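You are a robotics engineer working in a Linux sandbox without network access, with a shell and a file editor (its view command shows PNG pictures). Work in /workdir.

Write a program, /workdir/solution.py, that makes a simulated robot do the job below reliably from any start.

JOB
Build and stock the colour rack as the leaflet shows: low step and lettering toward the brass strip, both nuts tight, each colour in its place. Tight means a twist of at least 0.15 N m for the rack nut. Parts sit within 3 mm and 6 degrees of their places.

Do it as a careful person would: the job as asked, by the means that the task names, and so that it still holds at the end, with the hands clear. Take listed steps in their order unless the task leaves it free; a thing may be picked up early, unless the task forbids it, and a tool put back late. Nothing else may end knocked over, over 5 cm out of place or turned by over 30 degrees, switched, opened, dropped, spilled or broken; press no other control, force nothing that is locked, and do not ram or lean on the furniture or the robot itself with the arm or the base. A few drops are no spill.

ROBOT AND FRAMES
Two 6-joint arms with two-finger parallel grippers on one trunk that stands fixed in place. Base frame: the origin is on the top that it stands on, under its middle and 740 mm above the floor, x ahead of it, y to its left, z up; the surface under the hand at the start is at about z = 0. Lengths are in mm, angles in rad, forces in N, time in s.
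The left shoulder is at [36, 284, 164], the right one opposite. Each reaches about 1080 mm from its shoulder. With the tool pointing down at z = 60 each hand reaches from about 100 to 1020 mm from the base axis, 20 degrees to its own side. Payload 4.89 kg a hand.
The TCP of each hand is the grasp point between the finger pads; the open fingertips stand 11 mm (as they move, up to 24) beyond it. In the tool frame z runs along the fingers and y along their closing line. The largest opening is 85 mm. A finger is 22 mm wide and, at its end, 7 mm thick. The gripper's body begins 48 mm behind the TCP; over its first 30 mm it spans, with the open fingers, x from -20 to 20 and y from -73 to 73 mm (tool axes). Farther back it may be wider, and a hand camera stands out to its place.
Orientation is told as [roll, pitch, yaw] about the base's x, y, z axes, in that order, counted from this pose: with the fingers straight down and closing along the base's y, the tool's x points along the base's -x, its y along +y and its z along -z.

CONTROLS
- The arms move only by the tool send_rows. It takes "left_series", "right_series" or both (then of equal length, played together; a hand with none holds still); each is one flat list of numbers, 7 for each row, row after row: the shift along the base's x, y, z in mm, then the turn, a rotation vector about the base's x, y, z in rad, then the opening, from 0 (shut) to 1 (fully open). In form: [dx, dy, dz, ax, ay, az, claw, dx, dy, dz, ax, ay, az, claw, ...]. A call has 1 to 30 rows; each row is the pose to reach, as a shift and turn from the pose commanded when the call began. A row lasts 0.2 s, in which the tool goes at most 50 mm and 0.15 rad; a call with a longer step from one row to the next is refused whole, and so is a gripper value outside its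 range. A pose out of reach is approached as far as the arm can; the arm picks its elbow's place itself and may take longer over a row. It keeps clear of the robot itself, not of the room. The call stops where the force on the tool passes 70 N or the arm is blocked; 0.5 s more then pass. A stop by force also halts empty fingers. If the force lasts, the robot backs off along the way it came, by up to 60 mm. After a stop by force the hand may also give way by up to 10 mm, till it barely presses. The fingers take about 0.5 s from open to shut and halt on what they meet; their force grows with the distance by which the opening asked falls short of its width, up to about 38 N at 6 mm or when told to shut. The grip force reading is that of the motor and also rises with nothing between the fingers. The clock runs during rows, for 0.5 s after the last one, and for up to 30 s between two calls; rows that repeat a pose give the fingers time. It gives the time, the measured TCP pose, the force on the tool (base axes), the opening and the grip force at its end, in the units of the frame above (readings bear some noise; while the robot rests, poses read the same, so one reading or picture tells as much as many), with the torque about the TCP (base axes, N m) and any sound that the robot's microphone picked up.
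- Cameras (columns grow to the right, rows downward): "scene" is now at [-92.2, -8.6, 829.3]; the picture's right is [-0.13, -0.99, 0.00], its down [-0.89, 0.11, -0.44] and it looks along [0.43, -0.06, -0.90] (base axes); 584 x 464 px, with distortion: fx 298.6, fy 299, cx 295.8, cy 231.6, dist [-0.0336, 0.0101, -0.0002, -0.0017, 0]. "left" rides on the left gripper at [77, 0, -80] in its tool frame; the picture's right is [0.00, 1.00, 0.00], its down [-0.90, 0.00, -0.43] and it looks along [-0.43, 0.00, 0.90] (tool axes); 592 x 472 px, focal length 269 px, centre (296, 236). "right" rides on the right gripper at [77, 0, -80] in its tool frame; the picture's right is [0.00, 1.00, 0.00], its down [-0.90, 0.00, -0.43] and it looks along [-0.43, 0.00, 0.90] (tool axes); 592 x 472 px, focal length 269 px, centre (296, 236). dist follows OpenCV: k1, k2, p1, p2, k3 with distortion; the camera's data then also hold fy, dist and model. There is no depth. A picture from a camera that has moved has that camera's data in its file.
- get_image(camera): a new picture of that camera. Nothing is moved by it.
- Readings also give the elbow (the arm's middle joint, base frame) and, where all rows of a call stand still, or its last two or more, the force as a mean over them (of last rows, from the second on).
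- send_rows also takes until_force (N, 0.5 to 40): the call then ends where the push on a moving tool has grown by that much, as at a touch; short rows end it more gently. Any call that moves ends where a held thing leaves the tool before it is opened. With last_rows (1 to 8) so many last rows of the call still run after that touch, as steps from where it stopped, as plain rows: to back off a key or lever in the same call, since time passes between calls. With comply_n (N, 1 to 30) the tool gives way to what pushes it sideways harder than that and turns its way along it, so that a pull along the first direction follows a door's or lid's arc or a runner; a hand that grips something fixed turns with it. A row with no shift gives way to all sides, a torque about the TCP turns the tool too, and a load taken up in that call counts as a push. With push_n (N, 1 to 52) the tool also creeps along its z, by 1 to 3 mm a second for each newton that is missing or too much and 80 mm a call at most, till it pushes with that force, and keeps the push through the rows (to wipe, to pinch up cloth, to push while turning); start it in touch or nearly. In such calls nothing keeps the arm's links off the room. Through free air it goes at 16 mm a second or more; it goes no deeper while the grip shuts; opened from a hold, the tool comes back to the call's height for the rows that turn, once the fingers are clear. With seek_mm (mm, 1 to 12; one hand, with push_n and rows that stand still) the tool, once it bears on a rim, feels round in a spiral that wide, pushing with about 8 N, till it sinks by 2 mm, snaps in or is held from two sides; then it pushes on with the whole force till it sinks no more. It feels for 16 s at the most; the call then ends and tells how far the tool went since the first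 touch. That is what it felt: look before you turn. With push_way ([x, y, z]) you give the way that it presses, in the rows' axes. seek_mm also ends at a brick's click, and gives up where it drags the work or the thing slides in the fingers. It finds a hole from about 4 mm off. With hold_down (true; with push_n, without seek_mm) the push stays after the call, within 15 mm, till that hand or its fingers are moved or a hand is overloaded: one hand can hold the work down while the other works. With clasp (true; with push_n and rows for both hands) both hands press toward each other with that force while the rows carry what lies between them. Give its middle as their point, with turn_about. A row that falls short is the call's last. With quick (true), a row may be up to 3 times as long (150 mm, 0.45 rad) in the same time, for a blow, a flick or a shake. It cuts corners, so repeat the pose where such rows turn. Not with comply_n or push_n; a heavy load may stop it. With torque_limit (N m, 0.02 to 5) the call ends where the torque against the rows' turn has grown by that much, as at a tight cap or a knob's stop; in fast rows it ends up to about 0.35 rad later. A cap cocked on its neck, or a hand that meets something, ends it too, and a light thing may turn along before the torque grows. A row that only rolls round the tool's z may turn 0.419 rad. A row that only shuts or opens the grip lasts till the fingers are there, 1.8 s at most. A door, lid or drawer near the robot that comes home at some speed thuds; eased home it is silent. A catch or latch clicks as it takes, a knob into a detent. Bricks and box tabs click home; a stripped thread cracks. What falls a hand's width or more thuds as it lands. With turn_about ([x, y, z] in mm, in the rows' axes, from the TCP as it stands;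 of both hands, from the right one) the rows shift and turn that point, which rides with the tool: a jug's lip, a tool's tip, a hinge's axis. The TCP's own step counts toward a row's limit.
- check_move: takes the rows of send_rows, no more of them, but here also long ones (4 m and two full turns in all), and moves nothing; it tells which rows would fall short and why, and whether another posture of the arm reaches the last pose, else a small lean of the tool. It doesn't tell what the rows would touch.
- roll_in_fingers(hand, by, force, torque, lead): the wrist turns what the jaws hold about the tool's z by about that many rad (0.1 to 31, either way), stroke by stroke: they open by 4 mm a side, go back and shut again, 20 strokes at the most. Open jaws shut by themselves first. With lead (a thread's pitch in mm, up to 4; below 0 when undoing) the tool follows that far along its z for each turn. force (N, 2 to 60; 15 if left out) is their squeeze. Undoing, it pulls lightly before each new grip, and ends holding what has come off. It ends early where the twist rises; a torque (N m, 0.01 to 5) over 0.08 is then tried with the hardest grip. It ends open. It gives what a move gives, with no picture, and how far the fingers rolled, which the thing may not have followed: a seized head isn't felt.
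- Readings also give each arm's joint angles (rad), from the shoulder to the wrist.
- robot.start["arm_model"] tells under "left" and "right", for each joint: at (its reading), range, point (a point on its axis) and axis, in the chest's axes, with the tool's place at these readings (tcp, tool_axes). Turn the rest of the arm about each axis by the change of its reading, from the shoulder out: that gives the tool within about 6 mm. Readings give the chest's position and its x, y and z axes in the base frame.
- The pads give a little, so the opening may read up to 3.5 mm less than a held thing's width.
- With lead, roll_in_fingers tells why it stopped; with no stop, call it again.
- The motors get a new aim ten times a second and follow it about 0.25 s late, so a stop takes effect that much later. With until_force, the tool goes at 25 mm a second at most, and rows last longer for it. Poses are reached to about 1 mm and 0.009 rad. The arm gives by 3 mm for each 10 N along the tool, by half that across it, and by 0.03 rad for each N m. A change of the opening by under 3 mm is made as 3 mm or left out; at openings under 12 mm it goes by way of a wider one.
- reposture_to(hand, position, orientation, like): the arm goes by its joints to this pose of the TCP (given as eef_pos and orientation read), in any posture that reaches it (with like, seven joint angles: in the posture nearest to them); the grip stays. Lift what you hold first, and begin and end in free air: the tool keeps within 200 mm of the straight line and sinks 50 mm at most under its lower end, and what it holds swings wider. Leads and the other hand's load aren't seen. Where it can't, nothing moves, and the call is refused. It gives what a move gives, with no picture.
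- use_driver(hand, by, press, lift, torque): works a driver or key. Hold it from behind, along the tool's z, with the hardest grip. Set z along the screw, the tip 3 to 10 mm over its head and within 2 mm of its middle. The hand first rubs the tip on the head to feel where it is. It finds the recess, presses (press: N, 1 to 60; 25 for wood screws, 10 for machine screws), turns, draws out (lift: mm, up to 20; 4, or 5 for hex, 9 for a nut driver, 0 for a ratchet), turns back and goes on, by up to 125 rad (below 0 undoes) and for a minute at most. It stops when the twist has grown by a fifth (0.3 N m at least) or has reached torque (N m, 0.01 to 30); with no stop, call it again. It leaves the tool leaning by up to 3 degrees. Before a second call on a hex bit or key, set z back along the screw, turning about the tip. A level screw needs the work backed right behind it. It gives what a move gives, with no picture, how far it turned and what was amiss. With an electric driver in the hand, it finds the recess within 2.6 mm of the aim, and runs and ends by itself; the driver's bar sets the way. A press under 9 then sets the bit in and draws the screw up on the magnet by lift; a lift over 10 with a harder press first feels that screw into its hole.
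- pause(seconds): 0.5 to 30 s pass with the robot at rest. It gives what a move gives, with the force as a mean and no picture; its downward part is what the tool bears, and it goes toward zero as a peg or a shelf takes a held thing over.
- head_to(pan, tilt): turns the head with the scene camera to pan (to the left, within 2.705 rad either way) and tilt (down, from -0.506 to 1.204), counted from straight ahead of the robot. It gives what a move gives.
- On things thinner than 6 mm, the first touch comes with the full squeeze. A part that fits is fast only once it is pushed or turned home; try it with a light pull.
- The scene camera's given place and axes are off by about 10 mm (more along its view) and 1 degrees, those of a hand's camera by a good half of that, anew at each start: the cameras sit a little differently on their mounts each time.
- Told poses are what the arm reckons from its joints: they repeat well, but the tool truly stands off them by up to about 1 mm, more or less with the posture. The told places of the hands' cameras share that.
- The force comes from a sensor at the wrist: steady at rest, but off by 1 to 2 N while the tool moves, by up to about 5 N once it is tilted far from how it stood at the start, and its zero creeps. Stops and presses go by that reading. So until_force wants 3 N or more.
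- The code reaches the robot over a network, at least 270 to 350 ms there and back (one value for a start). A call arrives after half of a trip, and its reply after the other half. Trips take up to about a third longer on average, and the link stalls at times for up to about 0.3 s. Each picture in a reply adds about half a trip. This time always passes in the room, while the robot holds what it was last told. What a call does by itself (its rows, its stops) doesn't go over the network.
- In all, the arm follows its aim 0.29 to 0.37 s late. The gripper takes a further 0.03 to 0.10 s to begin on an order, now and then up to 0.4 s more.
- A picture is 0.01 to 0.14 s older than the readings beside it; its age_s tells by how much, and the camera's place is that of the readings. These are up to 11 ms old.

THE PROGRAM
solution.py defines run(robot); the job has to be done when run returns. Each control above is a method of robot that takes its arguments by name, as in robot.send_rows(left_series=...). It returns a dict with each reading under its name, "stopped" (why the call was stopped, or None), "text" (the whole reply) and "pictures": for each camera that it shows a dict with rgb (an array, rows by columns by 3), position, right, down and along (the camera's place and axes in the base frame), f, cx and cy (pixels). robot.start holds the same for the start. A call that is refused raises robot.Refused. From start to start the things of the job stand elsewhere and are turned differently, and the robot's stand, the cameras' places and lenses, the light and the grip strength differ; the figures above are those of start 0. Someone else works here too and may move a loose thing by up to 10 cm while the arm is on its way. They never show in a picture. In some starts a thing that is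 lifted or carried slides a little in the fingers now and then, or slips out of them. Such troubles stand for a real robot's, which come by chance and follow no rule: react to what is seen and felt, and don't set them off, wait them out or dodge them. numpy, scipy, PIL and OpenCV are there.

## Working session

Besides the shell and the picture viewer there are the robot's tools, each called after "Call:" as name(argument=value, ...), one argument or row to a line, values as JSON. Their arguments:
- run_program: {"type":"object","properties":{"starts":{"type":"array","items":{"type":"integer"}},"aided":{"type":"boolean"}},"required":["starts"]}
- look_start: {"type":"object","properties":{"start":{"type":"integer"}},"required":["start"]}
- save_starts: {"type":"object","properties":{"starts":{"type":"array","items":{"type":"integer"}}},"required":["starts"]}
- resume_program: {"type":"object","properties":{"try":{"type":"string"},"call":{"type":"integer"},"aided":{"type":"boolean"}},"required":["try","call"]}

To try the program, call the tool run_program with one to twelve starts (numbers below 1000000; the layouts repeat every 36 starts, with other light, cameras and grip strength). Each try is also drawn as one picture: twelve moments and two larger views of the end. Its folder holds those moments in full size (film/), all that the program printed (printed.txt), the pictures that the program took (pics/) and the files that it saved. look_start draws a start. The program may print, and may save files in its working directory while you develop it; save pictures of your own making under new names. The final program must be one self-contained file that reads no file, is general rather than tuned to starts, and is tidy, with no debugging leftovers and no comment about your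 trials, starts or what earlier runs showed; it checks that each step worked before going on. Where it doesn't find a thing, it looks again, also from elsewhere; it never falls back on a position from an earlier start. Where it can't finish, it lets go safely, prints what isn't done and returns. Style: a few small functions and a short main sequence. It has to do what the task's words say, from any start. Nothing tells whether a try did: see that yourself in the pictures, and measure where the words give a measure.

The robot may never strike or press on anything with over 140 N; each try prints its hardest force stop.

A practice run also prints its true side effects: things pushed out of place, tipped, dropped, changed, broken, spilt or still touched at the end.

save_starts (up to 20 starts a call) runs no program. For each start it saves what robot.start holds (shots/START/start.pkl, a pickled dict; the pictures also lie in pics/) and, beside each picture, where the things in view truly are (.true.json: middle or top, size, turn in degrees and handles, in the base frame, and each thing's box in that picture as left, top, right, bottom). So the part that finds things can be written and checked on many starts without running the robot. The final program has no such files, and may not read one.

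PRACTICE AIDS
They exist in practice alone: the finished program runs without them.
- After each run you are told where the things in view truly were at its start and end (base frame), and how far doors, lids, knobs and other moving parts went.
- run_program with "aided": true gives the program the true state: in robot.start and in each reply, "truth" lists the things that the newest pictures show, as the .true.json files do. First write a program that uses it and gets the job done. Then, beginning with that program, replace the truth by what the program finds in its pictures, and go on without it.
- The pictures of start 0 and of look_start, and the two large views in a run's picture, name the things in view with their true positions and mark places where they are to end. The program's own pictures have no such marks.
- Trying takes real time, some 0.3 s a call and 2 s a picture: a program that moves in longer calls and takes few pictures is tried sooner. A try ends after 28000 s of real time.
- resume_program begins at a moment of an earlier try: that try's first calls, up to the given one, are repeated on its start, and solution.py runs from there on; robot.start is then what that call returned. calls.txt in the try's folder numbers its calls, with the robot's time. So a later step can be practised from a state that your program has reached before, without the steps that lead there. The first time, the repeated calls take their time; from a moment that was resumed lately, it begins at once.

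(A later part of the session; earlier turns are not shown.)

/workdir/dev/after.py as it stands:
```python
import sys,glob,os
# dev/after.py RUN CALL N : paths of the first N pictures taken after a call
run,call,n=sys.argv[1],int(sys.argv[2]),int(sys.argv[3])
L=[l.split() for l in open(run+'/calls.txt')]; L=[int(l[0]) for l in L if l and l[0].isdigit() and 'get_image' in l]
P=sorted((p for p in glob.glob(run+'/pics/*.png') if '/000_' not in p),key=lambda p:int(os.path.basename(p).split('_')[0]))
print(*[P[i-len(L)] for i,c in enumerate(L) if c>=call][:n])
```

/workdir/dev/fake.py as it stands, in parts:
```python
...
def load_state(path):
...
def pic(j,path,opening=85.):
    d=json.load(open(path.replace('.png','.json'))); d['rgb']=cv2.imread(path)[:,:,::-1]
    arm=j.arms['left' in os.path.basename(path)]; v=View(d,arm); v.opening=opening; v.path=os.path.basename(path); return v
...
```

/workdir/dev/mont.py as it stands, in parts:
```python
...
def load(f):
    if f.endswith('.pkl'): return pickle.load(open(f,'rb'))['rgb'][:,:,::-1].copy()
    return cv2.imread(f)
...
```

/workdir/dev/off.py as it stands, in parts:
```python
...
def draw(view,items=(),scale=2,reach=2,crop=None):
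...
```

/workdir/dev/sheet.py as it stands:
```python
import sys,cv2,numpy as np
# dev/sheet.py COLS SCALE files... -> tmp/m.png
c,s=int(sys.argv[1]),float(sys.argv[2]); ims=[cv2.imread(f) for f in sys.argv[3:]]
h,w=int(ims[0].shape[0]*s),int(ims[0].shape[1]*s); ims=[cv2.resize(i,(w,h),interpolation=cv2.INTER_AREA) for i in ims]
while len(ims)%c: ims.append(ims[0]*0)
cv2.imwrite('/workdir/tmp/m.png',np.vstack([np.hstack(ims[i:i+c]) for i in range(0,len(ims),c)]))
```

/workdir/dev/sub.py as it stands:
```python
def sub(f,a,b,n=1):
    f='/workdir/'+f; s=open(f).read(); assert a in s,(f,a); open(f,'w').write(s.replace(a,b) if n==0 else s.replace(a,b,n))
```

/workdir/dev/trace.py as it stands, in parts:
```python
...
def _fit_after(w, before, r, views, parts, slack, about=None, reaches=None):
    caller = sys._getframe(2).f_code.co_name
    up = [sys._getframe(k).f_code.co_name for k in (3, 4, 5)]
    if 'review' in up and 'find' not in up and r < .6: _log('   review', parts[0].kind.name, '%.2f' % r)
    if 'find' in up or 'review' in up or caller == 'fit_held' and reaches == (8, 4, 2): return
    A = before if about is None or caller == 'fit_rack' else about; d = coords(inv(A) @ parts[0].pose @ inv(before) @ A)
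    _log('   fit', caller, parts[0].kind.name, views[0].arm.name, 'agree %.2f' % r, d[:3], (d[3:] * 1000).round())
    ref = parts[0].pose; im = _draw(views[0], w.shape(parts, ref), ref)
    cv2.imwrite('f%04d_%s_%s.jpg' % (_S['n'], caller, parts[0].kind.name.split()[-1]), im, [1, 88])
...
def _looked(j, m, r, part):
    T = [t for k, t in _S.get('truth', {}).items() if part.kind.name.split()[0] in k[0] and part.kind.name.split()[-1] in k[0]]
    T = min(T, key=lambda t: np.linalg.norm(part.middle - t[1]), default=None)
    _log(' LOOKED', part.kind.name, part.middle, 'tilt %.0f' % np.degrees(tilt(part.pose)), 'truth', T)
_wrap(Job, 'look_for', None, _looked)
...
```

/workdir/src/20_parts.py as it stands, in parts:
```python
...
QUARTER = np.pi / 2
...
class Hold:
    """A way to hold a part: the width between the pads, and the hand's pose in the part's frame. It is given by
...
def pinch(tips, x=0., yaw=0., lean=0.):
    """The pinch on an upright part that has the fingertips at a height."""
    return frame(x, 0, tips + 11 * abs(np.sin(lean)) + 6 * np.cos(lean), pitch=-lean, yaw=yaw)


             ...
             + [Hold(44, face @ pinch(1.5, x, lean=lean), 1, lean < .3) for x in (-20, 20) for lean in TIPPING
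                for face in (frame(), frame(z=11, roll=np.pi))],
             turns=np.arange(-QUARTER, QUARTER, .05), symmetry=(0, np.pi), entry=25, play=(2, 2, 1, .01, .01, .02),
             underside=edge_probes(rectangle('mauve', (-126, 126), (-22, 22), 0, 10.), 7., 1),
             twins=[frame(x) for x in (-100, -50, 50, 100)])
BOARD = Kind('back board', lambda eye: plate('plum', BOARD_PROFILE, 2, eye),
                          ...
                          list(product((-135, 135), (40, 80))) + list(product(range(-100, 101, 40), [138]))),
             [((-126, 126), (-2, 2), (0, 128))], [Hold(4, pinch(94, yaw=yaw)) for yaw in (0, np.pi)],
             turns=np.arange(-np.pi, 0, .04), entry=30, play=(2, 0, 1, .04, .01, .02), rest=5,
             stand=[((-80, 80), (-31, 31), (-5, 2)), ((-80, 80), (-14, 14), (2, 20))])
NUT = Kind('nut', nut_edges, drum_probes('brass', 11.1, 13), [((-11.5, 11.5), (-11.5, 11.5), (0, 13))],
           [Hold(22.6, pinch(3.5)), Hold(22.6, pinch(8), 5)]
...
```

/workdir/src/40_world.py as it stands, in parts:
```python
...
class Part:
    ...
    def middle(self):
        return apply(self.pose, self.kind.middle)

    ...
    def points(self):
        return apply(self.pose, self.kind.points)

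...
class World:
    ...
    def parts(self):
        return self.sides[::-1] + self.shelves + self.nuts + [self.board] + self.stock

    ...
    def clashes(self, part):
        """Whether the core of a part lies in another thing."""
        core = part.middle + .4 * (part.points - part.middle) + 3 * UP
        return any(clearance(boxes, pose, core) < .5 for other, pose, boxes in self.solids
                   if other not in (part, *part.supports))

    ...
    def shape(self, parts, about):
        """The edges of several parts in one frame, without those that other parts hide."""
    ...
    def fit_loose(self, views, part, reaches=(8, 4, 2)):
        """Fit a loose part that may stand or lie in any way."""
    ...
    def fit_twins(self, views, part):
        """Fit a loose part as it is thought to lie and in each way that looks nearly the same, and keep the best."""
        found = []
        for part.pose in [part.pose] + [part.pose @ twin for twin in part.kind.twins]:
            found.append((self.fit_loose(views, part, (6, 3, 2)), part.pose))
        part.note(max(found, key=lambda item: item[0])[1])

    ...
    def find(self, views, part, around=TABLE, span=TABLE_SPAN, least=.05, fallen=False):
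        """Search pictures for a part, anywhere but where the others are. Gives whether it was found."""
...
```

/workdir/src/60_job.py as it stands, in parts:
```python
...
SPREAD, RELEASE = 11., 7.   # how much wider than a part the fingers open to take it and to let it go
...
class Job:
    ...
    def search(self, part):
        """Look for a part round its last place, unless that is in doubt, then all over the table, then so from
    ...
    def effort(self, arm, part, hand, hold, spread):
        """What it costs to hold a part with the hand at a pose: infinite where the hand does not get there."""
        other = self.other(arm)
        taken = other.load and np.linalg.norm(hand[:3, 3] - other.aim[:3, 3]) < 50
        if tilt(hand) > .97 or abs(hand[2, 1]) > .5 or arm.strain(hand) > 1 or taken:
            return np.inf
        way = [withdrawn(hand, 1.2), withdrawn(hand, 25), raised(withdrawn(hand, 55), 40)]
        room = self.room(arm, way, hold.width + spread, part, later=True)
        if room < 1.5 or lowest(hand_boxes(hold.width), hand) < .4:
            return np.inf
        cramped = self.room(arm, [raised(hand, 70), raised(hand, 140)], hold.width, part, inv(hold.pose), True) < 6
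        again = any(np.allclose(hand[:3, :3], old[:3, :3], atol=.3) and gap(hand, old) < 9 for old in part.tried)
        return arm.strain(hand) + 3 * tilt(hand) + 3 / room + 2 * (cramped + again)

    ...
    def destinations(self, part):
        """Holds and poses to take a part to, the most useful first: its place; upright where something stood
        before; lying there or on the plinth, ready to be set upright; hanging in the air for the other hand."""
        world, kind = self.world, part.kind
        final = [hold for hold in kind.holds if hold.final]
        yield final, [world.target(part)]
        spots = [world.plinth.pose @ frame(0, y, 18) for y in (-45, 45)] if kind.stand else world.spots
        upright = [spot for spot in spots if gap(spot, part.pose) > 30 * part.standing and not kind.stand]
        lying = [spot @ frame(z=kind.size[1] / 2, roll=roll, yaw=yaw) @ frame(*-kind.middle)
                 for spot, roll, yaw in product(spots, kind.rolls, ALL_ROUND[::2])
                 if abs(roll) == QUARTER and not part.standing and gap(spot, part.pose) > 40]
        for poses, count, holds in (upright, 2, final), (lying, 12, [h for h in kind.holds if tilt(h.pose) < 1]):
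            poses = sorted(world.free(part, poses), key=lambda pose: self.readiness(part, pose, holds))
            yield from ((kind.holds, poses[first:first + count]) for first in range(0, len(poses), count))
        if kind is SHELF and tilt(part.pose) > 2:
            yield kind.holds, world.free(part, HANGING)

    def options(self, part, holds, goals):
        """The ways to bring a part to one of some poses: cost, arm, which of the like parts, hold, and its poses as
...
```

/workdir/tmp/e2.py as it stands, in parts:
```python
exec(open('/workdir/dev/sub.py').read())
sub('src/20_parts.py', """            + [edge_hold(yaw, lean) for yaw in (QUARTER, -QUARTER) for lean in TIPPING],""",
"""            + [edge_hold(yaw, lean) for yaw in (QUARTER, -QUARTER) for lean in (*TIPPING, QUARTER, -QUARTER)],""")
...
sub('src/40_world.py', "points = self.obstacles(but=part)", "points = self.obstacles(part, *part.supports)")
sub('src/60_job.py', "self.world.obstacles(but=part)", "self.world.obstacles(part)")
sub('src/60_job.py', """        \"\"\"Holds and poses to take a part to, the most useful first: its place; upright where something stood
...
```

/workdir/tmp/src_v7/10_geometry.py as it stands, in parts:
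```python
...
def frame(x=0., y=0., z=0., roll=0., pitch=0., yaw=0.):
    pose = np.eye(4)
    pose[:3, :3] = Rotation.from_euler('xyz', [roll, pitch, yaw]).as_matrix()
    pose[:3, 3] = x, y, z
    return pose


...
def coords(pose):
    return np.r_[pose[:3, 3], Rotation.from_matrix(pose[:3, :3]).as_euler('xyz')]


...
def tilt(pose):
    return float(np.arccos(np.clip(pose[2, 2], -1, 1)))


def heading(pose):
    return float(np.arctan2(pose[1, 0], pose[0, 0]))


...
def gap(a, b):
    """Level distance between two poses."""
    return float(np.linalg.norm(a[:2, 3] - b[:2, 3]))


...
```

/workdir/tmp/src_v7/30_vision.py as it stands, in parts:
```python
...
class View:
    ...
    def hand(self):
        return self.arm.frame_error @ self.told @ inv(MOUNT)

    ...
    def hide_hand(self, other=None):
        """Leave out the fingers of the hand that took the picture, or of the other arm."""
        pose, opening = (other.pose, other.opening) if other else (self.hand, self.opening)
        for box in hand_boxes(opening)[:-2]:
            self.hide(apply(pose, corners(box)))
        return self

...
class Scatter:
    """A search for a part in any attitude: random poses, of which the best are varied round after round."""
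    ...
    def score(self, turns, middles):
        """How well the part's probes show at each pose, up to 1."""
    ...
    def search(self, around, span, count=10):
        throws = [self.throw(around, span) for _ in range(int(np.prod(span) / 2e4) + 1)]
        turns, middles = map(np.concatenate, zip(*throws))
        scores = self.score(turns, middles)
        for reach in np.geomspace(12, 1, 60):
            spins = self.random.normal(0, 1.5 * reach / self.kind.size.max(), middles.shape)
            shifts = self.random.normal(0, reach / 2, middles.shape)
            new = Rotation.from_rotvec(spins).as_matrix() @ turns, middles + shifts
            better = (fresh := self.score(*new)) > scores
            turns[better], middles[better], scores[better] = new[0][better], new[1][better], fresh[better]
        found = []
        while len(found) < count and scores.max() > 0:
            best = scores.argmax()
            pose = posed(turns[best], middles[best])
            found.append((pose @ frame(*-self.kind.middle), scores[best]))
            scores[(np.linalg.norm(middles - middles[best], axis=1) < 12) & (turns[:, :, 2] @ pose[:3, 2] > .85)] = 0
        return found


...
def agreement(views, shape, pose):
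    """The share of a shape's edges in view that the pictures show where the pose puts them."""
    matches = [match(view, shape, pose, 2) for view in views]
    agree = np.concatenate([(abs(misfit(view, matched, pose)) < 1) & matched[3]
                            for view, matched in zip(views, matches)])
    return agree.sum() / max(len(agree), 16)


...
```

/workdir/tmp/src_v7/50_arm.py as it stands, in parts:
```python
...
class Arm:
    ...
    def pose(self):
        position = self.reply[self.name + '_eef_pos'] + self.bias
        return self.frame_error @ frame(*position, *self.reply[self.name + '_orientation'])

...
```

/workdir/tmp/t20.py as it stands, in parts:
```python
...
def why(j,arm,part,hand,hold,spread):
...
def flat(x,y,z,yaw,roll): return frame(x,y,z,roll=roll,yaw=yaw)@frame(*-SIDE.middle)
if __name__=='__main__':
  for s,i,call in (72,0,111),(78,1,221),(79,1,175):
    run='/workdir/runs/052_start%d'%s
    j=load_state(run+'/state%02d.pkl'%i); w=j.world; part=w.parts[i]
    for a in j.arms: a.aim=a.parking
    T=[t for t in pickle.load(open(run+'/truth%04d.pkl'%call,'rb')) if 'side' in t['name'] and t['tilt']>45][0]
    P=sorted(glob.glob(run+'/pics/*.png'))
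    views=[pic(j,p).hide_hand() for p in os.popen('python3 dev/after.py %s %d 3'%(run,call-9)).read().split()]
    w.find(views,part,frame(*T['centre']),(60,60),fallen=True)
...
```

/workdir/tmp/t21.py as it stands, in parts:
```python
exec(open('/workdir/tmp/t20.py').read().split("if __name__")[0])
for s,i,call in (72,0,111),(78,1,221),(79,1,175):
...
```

```bash
cd /workdir; for s in 72 78 79 82 83 84 85 86; do echo "== $s"; grep -h "DROP\|LOOKED\|!!" runs/054_start$s/log.txt | grep -v "dropped on purpose\|side" | sed 's/  */ /g' | awk '/DROP back/{b=1} {if(b) c++; if(c<=4) print}' | head -16 | cut -c1-130; done
```

```text
== 72
[229 491s] DROP shelf [ 293.69 -214.73 102.39]
[249 551s] LOOKED shelf [ 293.3 -214.05 5.5 ] tilt 0 truth (246, [293.0, -214.0, 6.0], 0.0, 0)
[295 668s] DROP shelf [ 592.13 -329.39 30.88]
[316 753s] LOOKED shelf [ 591.06 -329.68 7.31] tilt 2 truth (312, [591.0, -329.0, 6.0], -85.0, 0)
[374 848s] DROP shelf [ 305.52 -382.16 238.57]
[389 882s] LOOKED shelf [ 306.2 -392.34 5.5 ] tilt 0 truth (386, [306.0, -392.0, 6.0], 35.0, 0)
[535 1487s] DROP back board [467.99 -83.05 125.42]
[550 1524s] LOOKED back board [454.76 -16.77 68.6 ] tilt 5 truth (547, [467.0, -72.0, 63.0], -87.0, 11)
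[550 1524s] !! plan it is out of reach
[572 1584s] LOOKED back board [466.63 -73. 64.69] tilt 11 truth (569, [467.0, -72.0, 63.0], -87.0, 11)
== 78
[232 521s] DROP shelf [ 323.91 -258.34 207.2 ]
[252 579s] LOOKED shelf [ 324.29 -260.11 5.5 ] tilt 0 truth (249, [324.0, -260.0, 6.0], 2.0, 0)
[328 697s] !! pick it is not where it was seen
[343 735s] LOOKED shelf [ 354.23 -316.07 5.5 ] tilt 0 truth (340, [354.0, -317.0, 6.0], -2.0, 0)
[355 762s] DROP shelf [ 354.38 -316.32 30.8 ]
[370 795s] LOOKED shelf [ 353.6 -316.33 5.5 ] tilt 0 truth (367, [354.0, -317.0, 6.0], -2.0, 0)
[457 930s] DROP shelf [ 302.92 -358.56 238.41]
[472 966s] LOOKED shelf [ 264.03 -394.84 5.5 ] tilt 0 truth (469, [303.0, -383.0, 22.0], 9.0, 90)
[531 1010s] !! pick it is not where it was seen
[546 1048s] LOOKED shelf [ 303.1 -375.71 5.5 ] tilt 0 truth (543, [303.0, -383.0, 22.0], 9.0, 90)
[585 1080s] !! pick it is not where it was seen
[628 1204s] LOOKED shelf [ 354.2 -379.92 5.5 ] tilt 0 truth (626, [303.0, -383.0, 22.0], 9.0, 90)
[633 1217s] !! pick it is not where it was seen
[676 1341s] LOOKED shelf [ 301.06 -388.28 5.5 ] tilt 0 truth (674, [303.0, -383.0, 22.0], 9.0, 90)
[695 1362s] !! pick it is not where it was seen
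[728 1459s] LOOKED shelf [ 355.21 -379.06 5.5 ] tilt 0 truth (726, [303.0, -383.0, 22.0], 9.0, 90)
== 79
[234 502s] DROP shelf [387.66 -69.79 242.48]
[262 575s] LOOKED shelf [387.79 -80.65 23.5 ] tilt 0 truth (259, [388.0, -81.0, 24.0], -16.0, 0)
[317 670s] !! pick it is not where it was seen
[332 705s] LOOKED shelf [ 327.86 -409.72 5.5 ] tilt 0 truth (329, [327.0, -409.0, 6.0], 2.0, 0)
[347 734s] DROP shelf [ 362.32 -313.1 241.41]
[362 767s] LOOKED shelf [ 356.23 -327.68 5.5 ] tilt 0 truth (359, [356.0, -327.0, 6.0], 1.0, 0)
[423 853s] DROP shelf [ 286.64 -490.67 66.6 ]
[437 885s] LOOKED shelf [ 286.53 -490.05 7.16] tilt 5 truth (435, [286.0, -490.0, 6.0], -167.0, 0)
[541 1437s] DROP back board [ 535.78 -209.88 184.89]
[566 1498s] LOOKED back board [ 510.35 -172.5 59.02] tilt 28 truth (563, [511.0, -171.0, 57.0], -86.0, 28)
[566 1498s] !! plan it is out of reach
[651 1725s] LOOKED back board [ 486.04 -132.92 64.77] tilt 13 truth (648, [511.0, -171.0, 57.0], -86.0, 28)
== 82
[221 506s] DROP shelf [ 373.63 -368.5 30.41]
[236 540s] LOOKED shelf [ 373.21 -368.42 5.5 ] tilt 0 truth (233, [373.0, -368.0, 6.0], 0.0, 0)
[277 622s] DROP shelf [ 348.46 -414.02 241.03]
[292 657s] LOOKED shelf [ 338.87 -441.48 6.51] tilt 2 truth (289, [339.0, -441.0, 6.0], -3.0, 0)
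[335 738s] DROP shelf [ 319.7 -543.76 31.26]
[349 771s] LOOKED shelf [ 319.37 -543.44 5.5 ] tilt 0 truth (347, [320.0, -543.0, 6.0], -17.0, 0)
[440 1278s] DROP back board [ 577.23 -452.28 89.98]
[455 1315s] LOOKED back board [ 576.28 -455.12 68.96] tilt 2 truth (452, [576.0, -455.0, 69.0], -92.0, 2)
== 83
[239 526s] DROP shelf [ 351.58 -229.46 102.25]
[254 560s] LOOKED shelf [ 352.44 -229.12 5.5 ] tilt 0 truth (251, [352.0, -230.0, 6.0], 0.0, 0)
[329 678s] DROP shelf [ 381.35 -138.17 110.4 ]
[358 752s] LOOKED shelf [ 368.53 -161.38 54.5 ] tilt 0 truth (355, [368.0, -162.0, 55.0], 53.0, 0)
[403 833s] DROP shelf [ 336.39 -441.04 31.03]
[418 867s] LOOKED shelf [ 335.09 -440.37 5.5 ] tilt 0 truth (415, [335.0, -441.0, 6.0], 8.0, 0)
[515 1375s] DROP back board [ 528.99 -128.44 125.5 ]
[557 1479s] LOOKED back board [ 570.26 -144.09 68.97] tilt 2 truth (555, [554.0, -146.0, 50.0], -90.0, 39)
[557 1479s] !! plan it is out of reach
[629 1674s] LOOKED back board [ 580.17 -139.95 68.99] tilt 1 truth (627, [554.0, -146.0, 50.0], -90.0, 39)
== 84
[214 491s] DROP shelf [ 396.14 -205.73 241.92]
[238 543s] LOOKED shelf [ 406.9 -238.77 23.5 ] tilt 0 truth (235, [407.0, -238.0, 24.0], 6.0, 0)
[254 571s] !! insert the right hand did not arrive: stopped in row 4 (right hand): the held thing left the tool; the commanded pos
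[309 724s] LOOKED shelf [ 396.15 -219.47 23.5 ] tilt 0 truth (306, [396.0, -219.0, 24.0], 7.0, 0)
[347 797s] !! pick it is not where it was seen
[362 832s] LOOKED shelf [ 317.36 -485.41 5.5 ] tilt 0 truth (359, [317.0, -484.0, 6.0], 1.0, 0)
[375 858s] !! lift the right hand did not arrive: stopped in row 4 (right hand): the held thing left the tool; the commanded pose 
[389 892s] LOOKED shelf [ 317.18 -484.83 6.56] tilt 0 truth (387, [317.0, -484.0, 6.0], 1.0, 0)
[404 920s] DROP shelf [ 317.25 -484.99 117.19]
[419 957s] LOOKED shelf [ 317.06 -485.27 5.5 ] tilt 0 truth (417, [317.0, -484.0, 6.0], 2.0, 0)
[462 1039s] DROP shelf [ 413.56 -564.09 67.05]
[476 1071s] LOOKED shelf [ 412.8 -565.01 5.5 ] tilt 0 truth (474, [412.0, -564.0, 6.0], -150.0, 0)
[567 1586s] DROP back board [ 627.23 -396.6 35.91]
[599 1693s] LOOKED back board [ 621.98 -392.34 69. ] tilt 0 truth (594, [623.0, -391.0, 69.0], -79.0, 2)
== 85
[229 511s] DROP shelf [ 366.11 -361.99 30.97]
[244 544s] LOOKED shelf [ 365.5 -360.9 5.5] tilt 0 truth (241, [365.0, -362.0, 6.0], -1.0, 0)
[300 671s] DROP shelf [ 365.79 -432.32 206.93]
[316 711s] LOOKED shelf [ 366.68 -433.83 7.2 ] tilt 5 truth (313, [367.0, -435.0, 6.0], 6.0, 0)
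[331 738s] !! insert the right hand did not arrive: stopped in row 4 (right hand): the held thing left the tool; the commanded pos
[346 774s] LOOKED shelf [ 366.97 -436.81 5.5 ] tilt 0 truth (343, [367.0, -438.0, 6.0], 5.0, 0)
[391 860s] DROP shelf [ 442.86 -378.52 241.37]
[416 918s] LOOKED shelf [ 427.38 -417.08 5.5 ] tilt 180 truth (413, [427.0, -418.0, 6.0], 145.0, 180)
[530 1504s] DROP back board [ 638.62 -403.86 125.35]
[630 1780s] LOOKED back board [ 577.23 -414.98 68.98] tilt 1 truth (628, [586.0, -458.0, 15.0], -59.0, 102)
[635 1792s] !! pick it is not where it was seen
[736 2067s] LOOKED back board [ 560.75 -390.86 69. ] tilt 0 truth (734, [586.0, -458.0, 15.0], -59.0, 102)
== 86
[241 559s] DROP shelf [ 304.55 -309.3 158.11]
[261 618s] LOOKED shelf [ 303.96 -309.58 5.5 ] tilt 0 truth (258, [304.0, -310.0, 6.0], -3.0, 0)
[352 748s] DROP shelf [ 274.33 -318.27 235.56]
[388 830s] LOOKED shelf [ 281.36 -363.64 5.5 ] tilt 180 truth (385, [281.0, -364.0, 6.0], 21.0, 180)
[431 864s] !! plan it is out of reach
[466 957s] LOOKED shelf [ 281.77 -363.16 5.5 ] tilt 180 truth (398, [281.0, -364.0, 6.0], 21.0, 180)
[521 994s] !! plan it is out of reach
[556 1093s] LOOKED shelf [ 281.27 -363.36 5.5 ] tilt 180 truth (398, [281.0, -364.0, 6.0], 21.0, 180)
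[620 1241s] DROP shelf [ 337.94 -270.88 219.15]
[635 1276s] LOOKED shelf [ 385.92 -274.82 5.5 ] tilt 0 truth (632, [386.0, -275.0, 6.0], -175.0, 0)
[645 1294s] !! pick it is not where it was seen
[660 1332s] LOOKED shelf [ 385.93 -274.53 5.5 ] tilt 0 truth (657, [386.0, -275.0, 6.0], -175.0, 0)
[754 1846s] DROP back board [ 578.83 -331.78 96.55]
[772 1917s] LOOKED back board [ 574.17 -334.61 69.79] tilt 3 truth (768, [574.0, -334.0, 69.0], -120.0, 3)
```

```bash
cd /workdir; python3 dev/sheet.py 4 0.66 $(python3 dev/after.py runs/054_start72 537 2) $(python3 dev/after.py runs/054_start79 543 2) $(python3 dev/after.py runs/054_start83 517 2) $(python3 dev/after.py runs/054_start85 532 2) $(python3 dev/after.py runs/054_start78 459 3)
```

```text
(no output)
```

View /workdir/tmp/m.png

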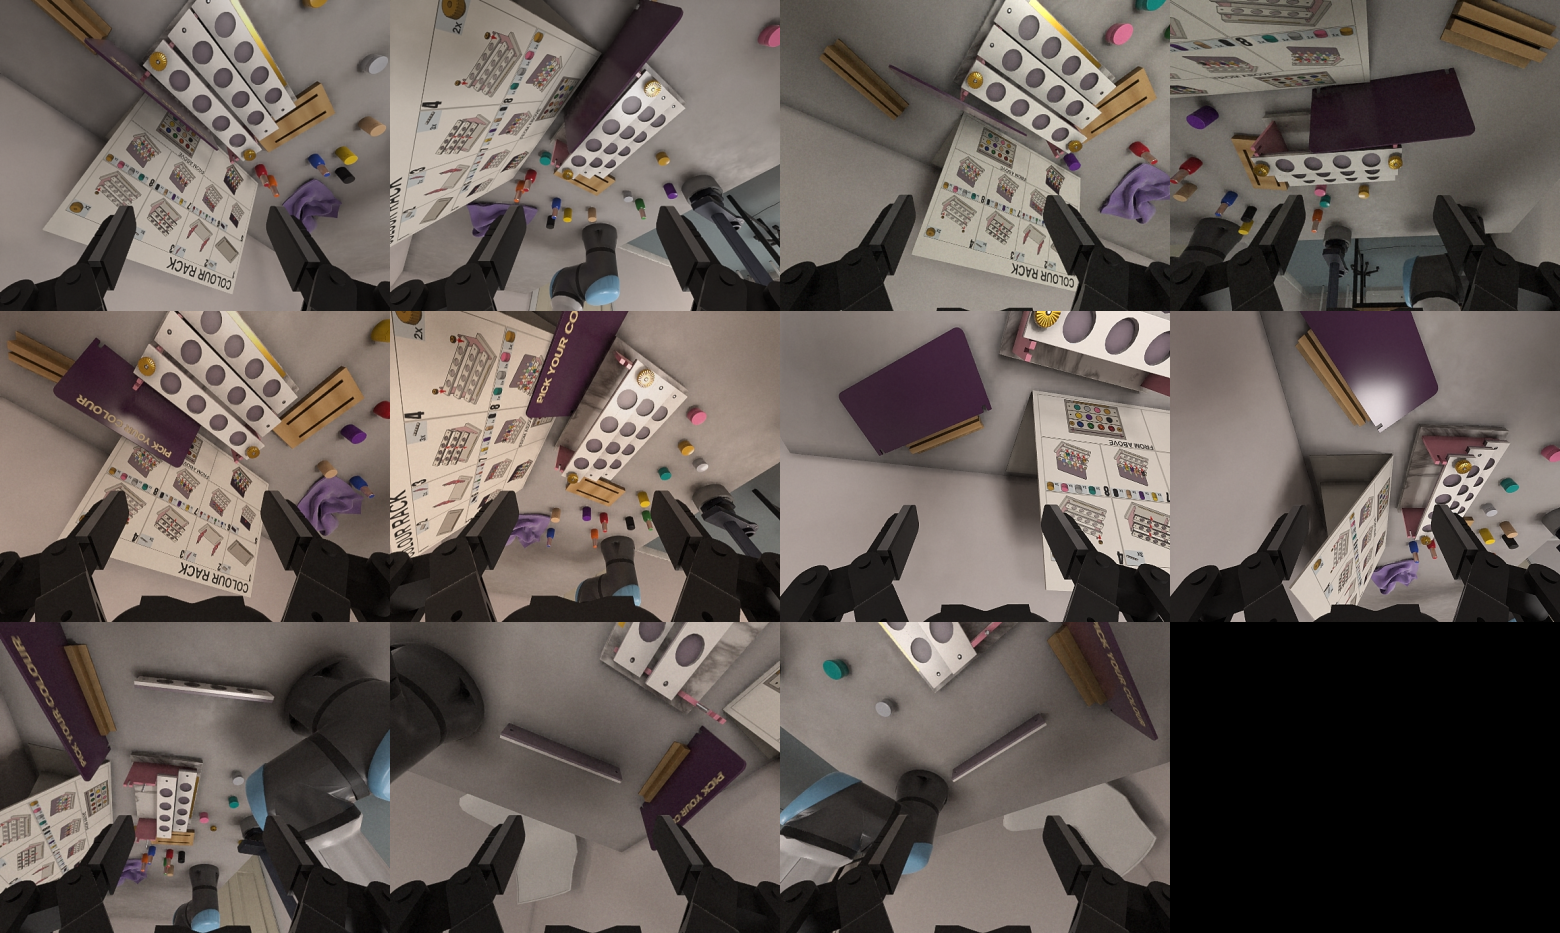

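```bash
cd /workdir; cat > tmp/e3.py <<'E'
exec(open('/workdir/dev/sub.py').read())
sub('src/20_parts.py', """             [((-126, 126), (-2, 2), (0, 128))], [Hold(4, pinch(94, yaw=yaw)) for yaw in (0, np.pi)],
""", """             [((-126, 126), (-2, 2), (0, 128))],
             [Hold(4, pinch(94 + abs(x) / 10, x, yaw), abs(x) / 40, x == 0) for x in (0, -50, 50, -100, 100)
              for yaw in (0, np.pi)],
""")
sub('src/20_parts.py', """             stand=[((-80, 80), (-31, 31), (-5, 2)), ((-80, 80), (-14, 14), (2, 20))])""",
"""             stand=[((-80, 80), (-31, 31), (-5, 2)), ((-80, 80), (-14, 14), (2, 20))], rolls=(0, -.3, .3, -.6, .6))""")
sub('src/20_parts.py', """                for face in (frame(), frame(z=11, roll=np.pi))],
""", """                for face in (frame(), frame(z=11, roll=np.pi))]
             + [Hold(11, frame(z=5.5, roll=roll) @ pinch(8), 1) for roll in (QUARTER, -QUARTER)],
""")
sub('src/20_parts.py', """             twins=[frame(x) for x in (-100, -50, 50, 100)])""", """             rolls=(0, QUARTER), twins=[frame(x) for x in (-100, -50, 50, 100)])""")
sub('src/60_job.py', "abs(hand[2, 1]) > .5 or", "abs(hand[2, 1]) > .66 or")
sub('src/60_job.py', """        upright = [spot for spot in spots if gap(spot, part.pose) > 30 * part.standing and not kind.stand]
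""", """        upright = [part.home] if kind.stand else [spot for spot in spots if gap(spot, part.pose) > 30 * part.standing]
""")
E
python3 tmp/e3.py; cat > tmp/t22.py <<'E'
exec(open('/workdir/tmp/t20.py').read().split("if __name__")[0])
for s,i,c0,c1 in (72,7,537,547),(79,7,543,563),(83,7,517,555),(78,4,459,469):
    run='/workdir/runs/054_start%d'%s
    j=load_state(run+'/state%02d.pkl'%i); w=j.world; part=w.parts[i]
    for a in j.arms: a.aim=a.parking
    T=[t for t in pickle.load(open(run+'/truth%04d.pkl'%c1,'rb')) if part.kind.name in t['name'] and t['tilt']>5][0]
    views=[pic(j,p).hide_hand() for p in os.popen('python3 dev/after.py %s %d 3'%(run,c0)).read().split()]
    home=part.home; t=time.time()
    ok=w.find(views,part,frame(*T['centre'])@frame(30,20),(190,190),.12,fallen=True)
    print(s,ok,part.middle,'tilt %.0f'%np.degrees(tilt(part.pose)),'yaw %.0f'%np.degrees(heading(part.pose)),'truth',T['centre'],T['tilt'],T['yaw'],'%.0fs'%(time.time()-t), 'agree %.2f'%agreement(views,w.shape([part],part.pose),part.pose))
    cv2.imwrite('tmp/d%d.png'%s,np.hstack([draw(v,[(w.shape([part],part.pose),part.pose)],1) for v in views]))
    for d in j.destinations(part):
        o=sorted(j.options(part,*d),key=lambda o:o[0])
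        if o: break
    if not o:
        for arm in j.arms: print([why(j,arm,part,part.pose@h.pose,h,SPREAD)[:50] for h in part.kind.holds])
    for c,arm,loose,hold,start,goal in o[:3]:
        print('  ',len(o),'%.1f'%c,arm.name,part.kind.holds.index(hold),coords(start@hold.pose),'->',coords(goal@hold.pose))
E
python3 tmp/t22.py
```

```text
72 True [ 485.869 -112.307   71.059] tilt 28 yaw -87 truth [467.0, -72.0, 63.0] 11 -87.0 4s agree 0.60
["room 0.0[('side', 0.0, 40.0), ('nut', 0.0, 40.0)]", "room 0.0[('side', 0.0, 40.0), ('nut', 0.0, 40.0)]", 'OK 4.62', 'OK 4.52', 'OK 3.60', 'OK 3.60', "room 1.2[('shelf', 1.2, 40.0)]", "room 1.2[('shelf', 1.2, 40.0)]", 'OK 3.56', 'OK 3.56']
["room 0.0[('side', 0.0, 40.0), ('nut', 0.0, 40.0)]", "room 0.0[('side', 0.0, 40.0), ('nut', 0.0, 40.0)]", 'OK 4.52', 'OK 4.95', 'OK 3.76', 'OK 4.13', "room 1.2[('shelf', 1.2, 40.0)]", "room 1.2[('shelf', 1.2, 40.0)]", 'OK 3.80', 'OK 4.14']
79 True [ 510.032 -171.966   59.243] tilt 28 yaw -86 truth [511.0, -171.0, 57.0] 28 -86.0 4s agree 0.61
["room 0.0[('side', 0.0, 40.0), ('shelf', 0.0, 40.0)", "room 0.0[('side', 0.0, 40.0), ('shelf', 0.0, 40.0)", "room 0.0[('shelf', 0.0, 40.0)]", "room 0.0[('shelf', 0.0, 40.0)]", 'OK 1.67', 'OK 1.67', "room 0.0[('shelf', 0.0, 40.0)]", "room 0.0[('shelf', 0.0, 40.0)]", 'OK 1.58', 'OK 1.58']
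["room 0.0[('side', 0.0, 40.0), ('shelf', 0.0, 40.0)", "room 0.0[('side', 0.0, 40.0), ('shelf', 0.0, 40.0)", "room 0.0[('shelf', 0.0, 40.0)]", "room 0.0[('shelf', 0.0, 40.0)]", 'OK 1.93', 'OK 2.24', "room 0.0[('shelf', 0.0, 40.0)]", "room 0.0[('shelf', 0.0, 40.0)]", 'OK 1.91', 'OK 2.19']
83 True [ 540.934 -145.636   34.645] tilt 36 yaw -90 truth [554.0, -146.0, 50.0] 39 -90.0 4s agree 0.59
['roll', 'roll', 'roll', 'roll', 'roll', 'roll', 'roll', 'roll', 'roll', 'roll']
['roll', 'roll', 'roll', 'roll', 'roll', 'roll', 'roll', 'roll', 'roll', 'roll']
78 True [ 263.027 -394.762    5.5  ] tilt 0 yaw 10 truth [303.0, -383.0, 22.0] 90 9.0 5s agree 0.35
   76 16.8 left 0 [ 263.027 -394.762   24.086    0.       0.       0.175] -> [369.772 -65.17  117.831   0.      0.     -1.445]
   76 17.2 left 0 [ 263.027 -394.762   24.086    0.       0.      -2.967] -> [369.772 -65.17  117.831   0.      0.     -1.445]
   76 17.3 left 0 [ 263.027 -394.762   24.086    0.       0.       0.175] -> [369.772 -65.17  117.831   0.      0.      1.696]
```

```bash
cd /workdir; python3 dev/sheet.py 1 0.85 tmp/d72.png tmp/d79.png tmp/d83.png tmp/d78.png
```

```text
(no output)
```

View /workdir/tmp/m.png

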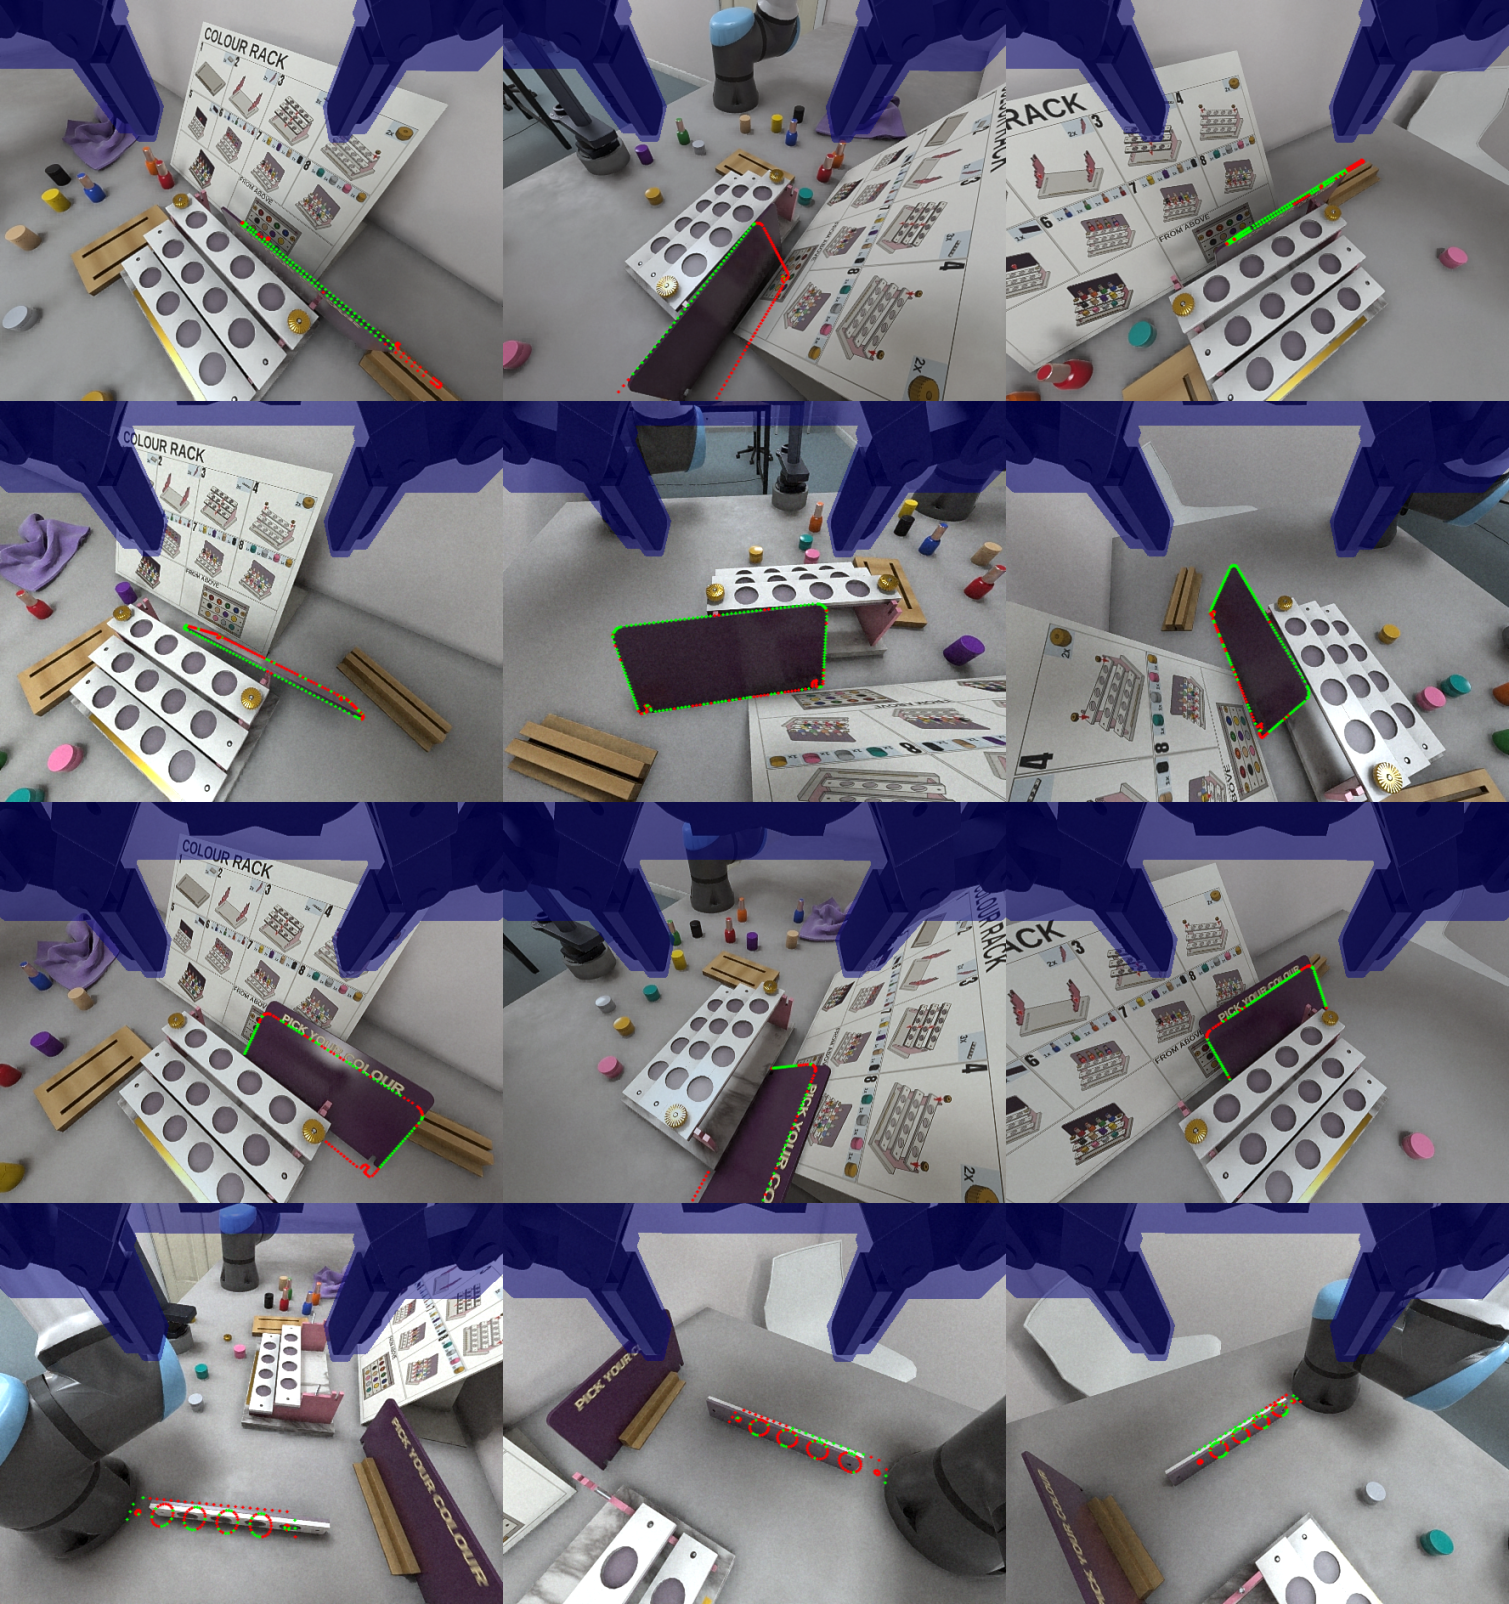

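```bash
cd /workdir; cat > tmp/t23.py <<'E'
exec(open('/workdir/tmp/t20.py').read().split("if __name__")[0])
CASES=(72,7,537,547),(79,7,543,563),(83,7,517,555),(78,4,459,469)
def case(s,i,c0,c1):
    run='/workdir/runs/054_start%d'%s
    j=load_state(run+'/state%02d.pkl'%i); w=j.world; part=w.parts[i]
    for a in j.arms: a.aim=a.parking
    T=[t for t in pickle.load(open(run+'/truth%04d.pkl'%c1,'rb')) if part.kind.name in t['name'] and t['tilt']>5][0]
    views=[pic(j,p).hide_hand() for p in os.popen('python3 dev/after.py %s %d 3'%(run,c0)).read().split()]
    return j,w,part,T,views
if __name__=='__main__':
  for c in CASES:
    j,w,part,T,views=case(*c); k=part.kind
    S=Scatter(views,k,k.probes,k.rolls)
    for sg in 1,-1:
        P=frame(*T['centre'],roll=sg*np.radians(T['tilt']),yaw=np.radians(T['yaw']))
        part.pose=P@frame(*-k.middle); sc=S.score(P[None,:3,:3],P[None,:3,3])[0]; a=w.fit_loose(views,part)
        print(c[0],'true',sg,'score %.2f agree %.2f'%(sc,a),part.middle,'%.0f'%np.degrees(tilt(part.pose)),w.clashes(part))
    for pose,sc in S.search(frame(*T['centre'])@frame(30,20),(190,190)):
        part.pose=pose; m=part.middle; t=tilt(pose); a=w.fit_loose(views,part)
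        print('    %.2f %.2f'%(sc,a),m.round(),'%.0f'%np.degrees(t),'->',part.middle.round(),'%.0f'%np.degrees(tilt(part.pose)),w.clashes(part))
E
python3 tmp/t23.py
```

```text
72 true 1 score 0.26 agree 0.50 [466.927 -72.728  64.863] 11 False
72 true -1 score 0.01 agree 0.04 [467.736 -76.572  63.521] 17 False
    0.38 0.51 [ 447. -130.   69.] 12 -> [ 435. -119.   67.] 20 False
    0.38 0.32 [496. -74.  71.] 39 -> [497. -73.  82.] 43 False
    0.36 0.40 [459. -42.  71.] 9 -> [453. -44.  64.] 0 False
    0.36 0.61 [ 474. -125.   70.] 16 -> [ 486. -112.   71.] 28 False
    0.33 0.64 [494. -94.  54.] 30 -> [485. -91.  71.] 28 False
    0.32 0.32 [469. -97.  78.] 16 -> [475. -88.  67.] 18 False
    0.31 0.42 [465.  27.  73.] 16 -> [476.  19.  70.] 24 False
    0.31 0.47 [472. -16.  59.] 15 -> [477. -18.  70.] 24 False
    0.31 0.28 [ 497. -122.   77.] 39 -> [ 493. -121.   76.] 35 False
    0.30 0.46 [ 442. -171.   70.] 19 -> [ 437. -159.   67.] 20 False
79 true 1 score 0.35 agree 0.62 [ 510.044 -171.963   59.246] 28 False
79 true -1 score 0.08 agree 0.07 [ 513.096 -169.464   56.452] 33 False
    0.49 0.61 [ 499. -176.   60.] 18 -> [ 510. -172.   59.] 28 False
    0.46 0.41 [ 471. -195.   58.] 12 -> [ 465. -185.   53.] 14 False
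    0.39 0.61 [ 509. -174.   74.] 21 -> [ 510. -172.   59.] 28 False
    0.39 0.28 [ 490. -222.   58.] 6 -> [ 488. -217.   51.] 5 False
    0.38 0.40 [ 465. -199.   48.] 23 -> [ 462. -197.   54.] 19 False
    0.35 0.31 [ 503. -125.   55.] 26 -> [ 507. -130.   59.] 28 False
    0.34 0.31 [ 476. -117.   56.] 1 -> [ 477. -119.   51.] 0 False
    0.32 0.33 [ 449. -195.   64.] 38 -> [ 443. -187.   64.] 37 False
    0.32 0.52 [ 483. -162.   61.] 6 -> [ 505. -173.   57.] 23 False
    0.30 0.33 [ 506. -195.   47.] 29 -> [ 505. -194.   40.] 29 False
83 true 1 score 0.05 agree 0.11 [ 551.807 -146.405   54.748] 50 False
83 true -1 score 0.23 agree 0.83 [ 555.413 -145.756   52.562] 39 False
    0.37 0.26 [ 582. -126.   80.] 15 -> [ 583. -129.   83.] 18 False
    0.36 0.34 [ 600. -157.   53.] 12 -> [ 596. -152.   46.] 7 False
    0.35 0.32 [ 579. -155.   64.] 9 -> [ 577. -148.   58.] 13 False
    0.34 0.33 [554. -96.  61.] 39 -> [554. -98.  55.] 40 False
    0.34 0.23 [626. -88.  51.] 33 -> [626. -87.  57.] 36 False
    0.33 0.36 [ 529. -145.   91.] 44 -> [ 524. -139.   92.] 56 False
    0.32 0.35 [ 536. -107.   84.] 40 -> [ 536. -116.   79.] 40 False
    0.31 0.59 [ 536. -148.   44.] 35 -> [ 541. -146.   35.] 36 False
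    0.28 0.10 [ 545. -139.   71.] 31 -> [ 545. -139.   64.] 34 False
    0.28 0.24 [554. -49.  56.] 41 -> [553. -48.  55.] 41 False
78 true 1 score 0.42 agree 0.78 [ 303.421 -382.637   22.   ] 90 False
78 true -1 score 0.01 agree 0.35 [ 304.218 -383.351   25.081] 76 False
    0.57 0.38 [ 348. -385.   -4.] 2 -> [ 348. -387.   -3.] 15 False
    0.55 0.41 [ 294. -393.   -6.] 7 -> [ 295. -395.   -2.] 20 False
    0.53 0.37 [ 336. -387.   -1.] 1 -> [ 336. -388.   -2.] 21 False
    0.52 0.31 [ 304. -390.    3.] 4 -> [ 304. -392.    2.] 32 False
    0.50 0.30 [ 214. -407.   -1.] 6 -> [ 214. -408.   -1.] 21 False
    0.50 0.31 [ 328. -366.   36.] 13 -> [ 326. -363.   38.] 0 False
    0.49 0.34 [ 255. -397.    3.] 9 -> [ 257. -399.    1.] 10 False
    0.49 0.34 [ 269. -396.    2.] 11 -> [ 267. -397.    2.] 13 False
    0.47 0.28 [ 203. -412.   -9.] 8 -> [ 204. -411.   -4.] 9 False
    0.46 0.32 [ 356. -384.   22.] 92 -> [ 353. -388.   18.] 90 False
```

```bash
cd /workdir; cat > tmp/e4.py <<'E'
exec(open('/workdir/dev/sub.py').read())
sub('src/30_vision.py', """            better = (fresh := self.score(*new)) > scores
""", """            better = ((fresh := self.score(*new)) > scores) & (new[1][:, 2] - (new[0][:, 2] @ hull.T).max(1) > -3)
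""")
sub('src/30_vision.py', """        scores = self.score(turns, middles)
        for reach""", """        scores, hull = self.score(turns, middles), self.kind.middle - self.kind.points[::7]
        for reach""")
sub('src/20_parts.py', """rolls=(0, -.3, .3, -.6, .6))""", """rolls=(0, -.3, .3, -.6, .6),
             twins=[frame(x, 0, 128, roll) @ frame(z=-128) for x in (-40, -20, 0, 20, 40) for roll in (-.25, 0, .25)])""")
E
python3 tmp/e4.py; cat > tmp/t24.py <<'E'
exec(open('/workdir/tmp/t23.py').read().split("if __name__=='__main__':\n  for c")[0])
for c in CASES:
  for off in (30,20),(-40,30),(0,-50):
    j,w,part,T,views=case(*c); k=part.kind; t=time.time()
    ok=w.find(views,part,frame(*T['centre'])@frame(*off),(190,190),.12,fallen=True); m,tl=part.middle,tilt(part.pose)
    w.fit_twins(views,part)
    print(c[0],ok,m.round(),'%.0f'%np.degrees(tl),'->',part.middle.round(),'%.0f'%np.degrees(tilt(part.pose)),'truth',T['centre'],T['tilt'],'%.0fs'%(time.time()-t), 'agree %.2f'%agreement(views,w.shape([part],part.pose),part.pose))
E
python3 tmp/t24.py
```

```text
72 True [454. -71.  69.] 2 -> [433. -75.  68.] 20 truth [467.0, -72.0, 63.0] 11 6s agree 0.58
72 True [484. -86.  71.] 27 -> [485. -99.  71.] 28 truth [467.0, -72.0, 63.0] 11 7s agree 0.64
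72 True [480. -72.  70.] 24 -> [485. -99.  71.] 28 truth [467.0, -72.0, 63.0] 11 7s agree 0.64
79 True [ 510. -172.   59.] 28 -> [ 510. -172.   59.] 28 truth [511.0, -171.0, 57.0] 28 7s agree 0.61
79 True [ 510. -172.   59.] 28 -> [ 510. -172.   59.] 28 truth [511.0, -171.0, 57.0] 28 7s agree 0.62
79 True [ 510. -172.   59.] 28 -> [ 510. -172.   59.] 28 truth [511.0, -171.0, 57.0] 28 7s agree 0.61
83 True [ 555. -146.   53.] 39 -> [ 555. -146.   53.] 39 truth [554.0, -146.0, 50.0] 39 7s agree 0.84
83 True [ 555. -146.   53.] 39 -> [ 555. -146.   53.] 39 truth [554.0, -146.0, 50.0] 39 7s agree 0.83
83 True [ 555. -146.   53.] 39 -> [ 555. -146.   53.] 39 truth [554.0, -146.0, 50.0] 39 6s agree 0.84
78 True [ 303. -383.   22.] 90 -> [ 303. -383.   22.] 90 truth [303.0, -383.0, 22.0] 90 5s agree 0.79
78 True [ 301. -389.    5.] 5 -> [ 303. -388.    5.] 5 truth [303.0, -383.0, 22.0] 90 5s agree 0.36
78 True [ 303. -383.   22.] 90 -> [ 303. -383.   22.] 90 truth [303.0, -383.0, 22.0] 90 5s agree 0.79
```

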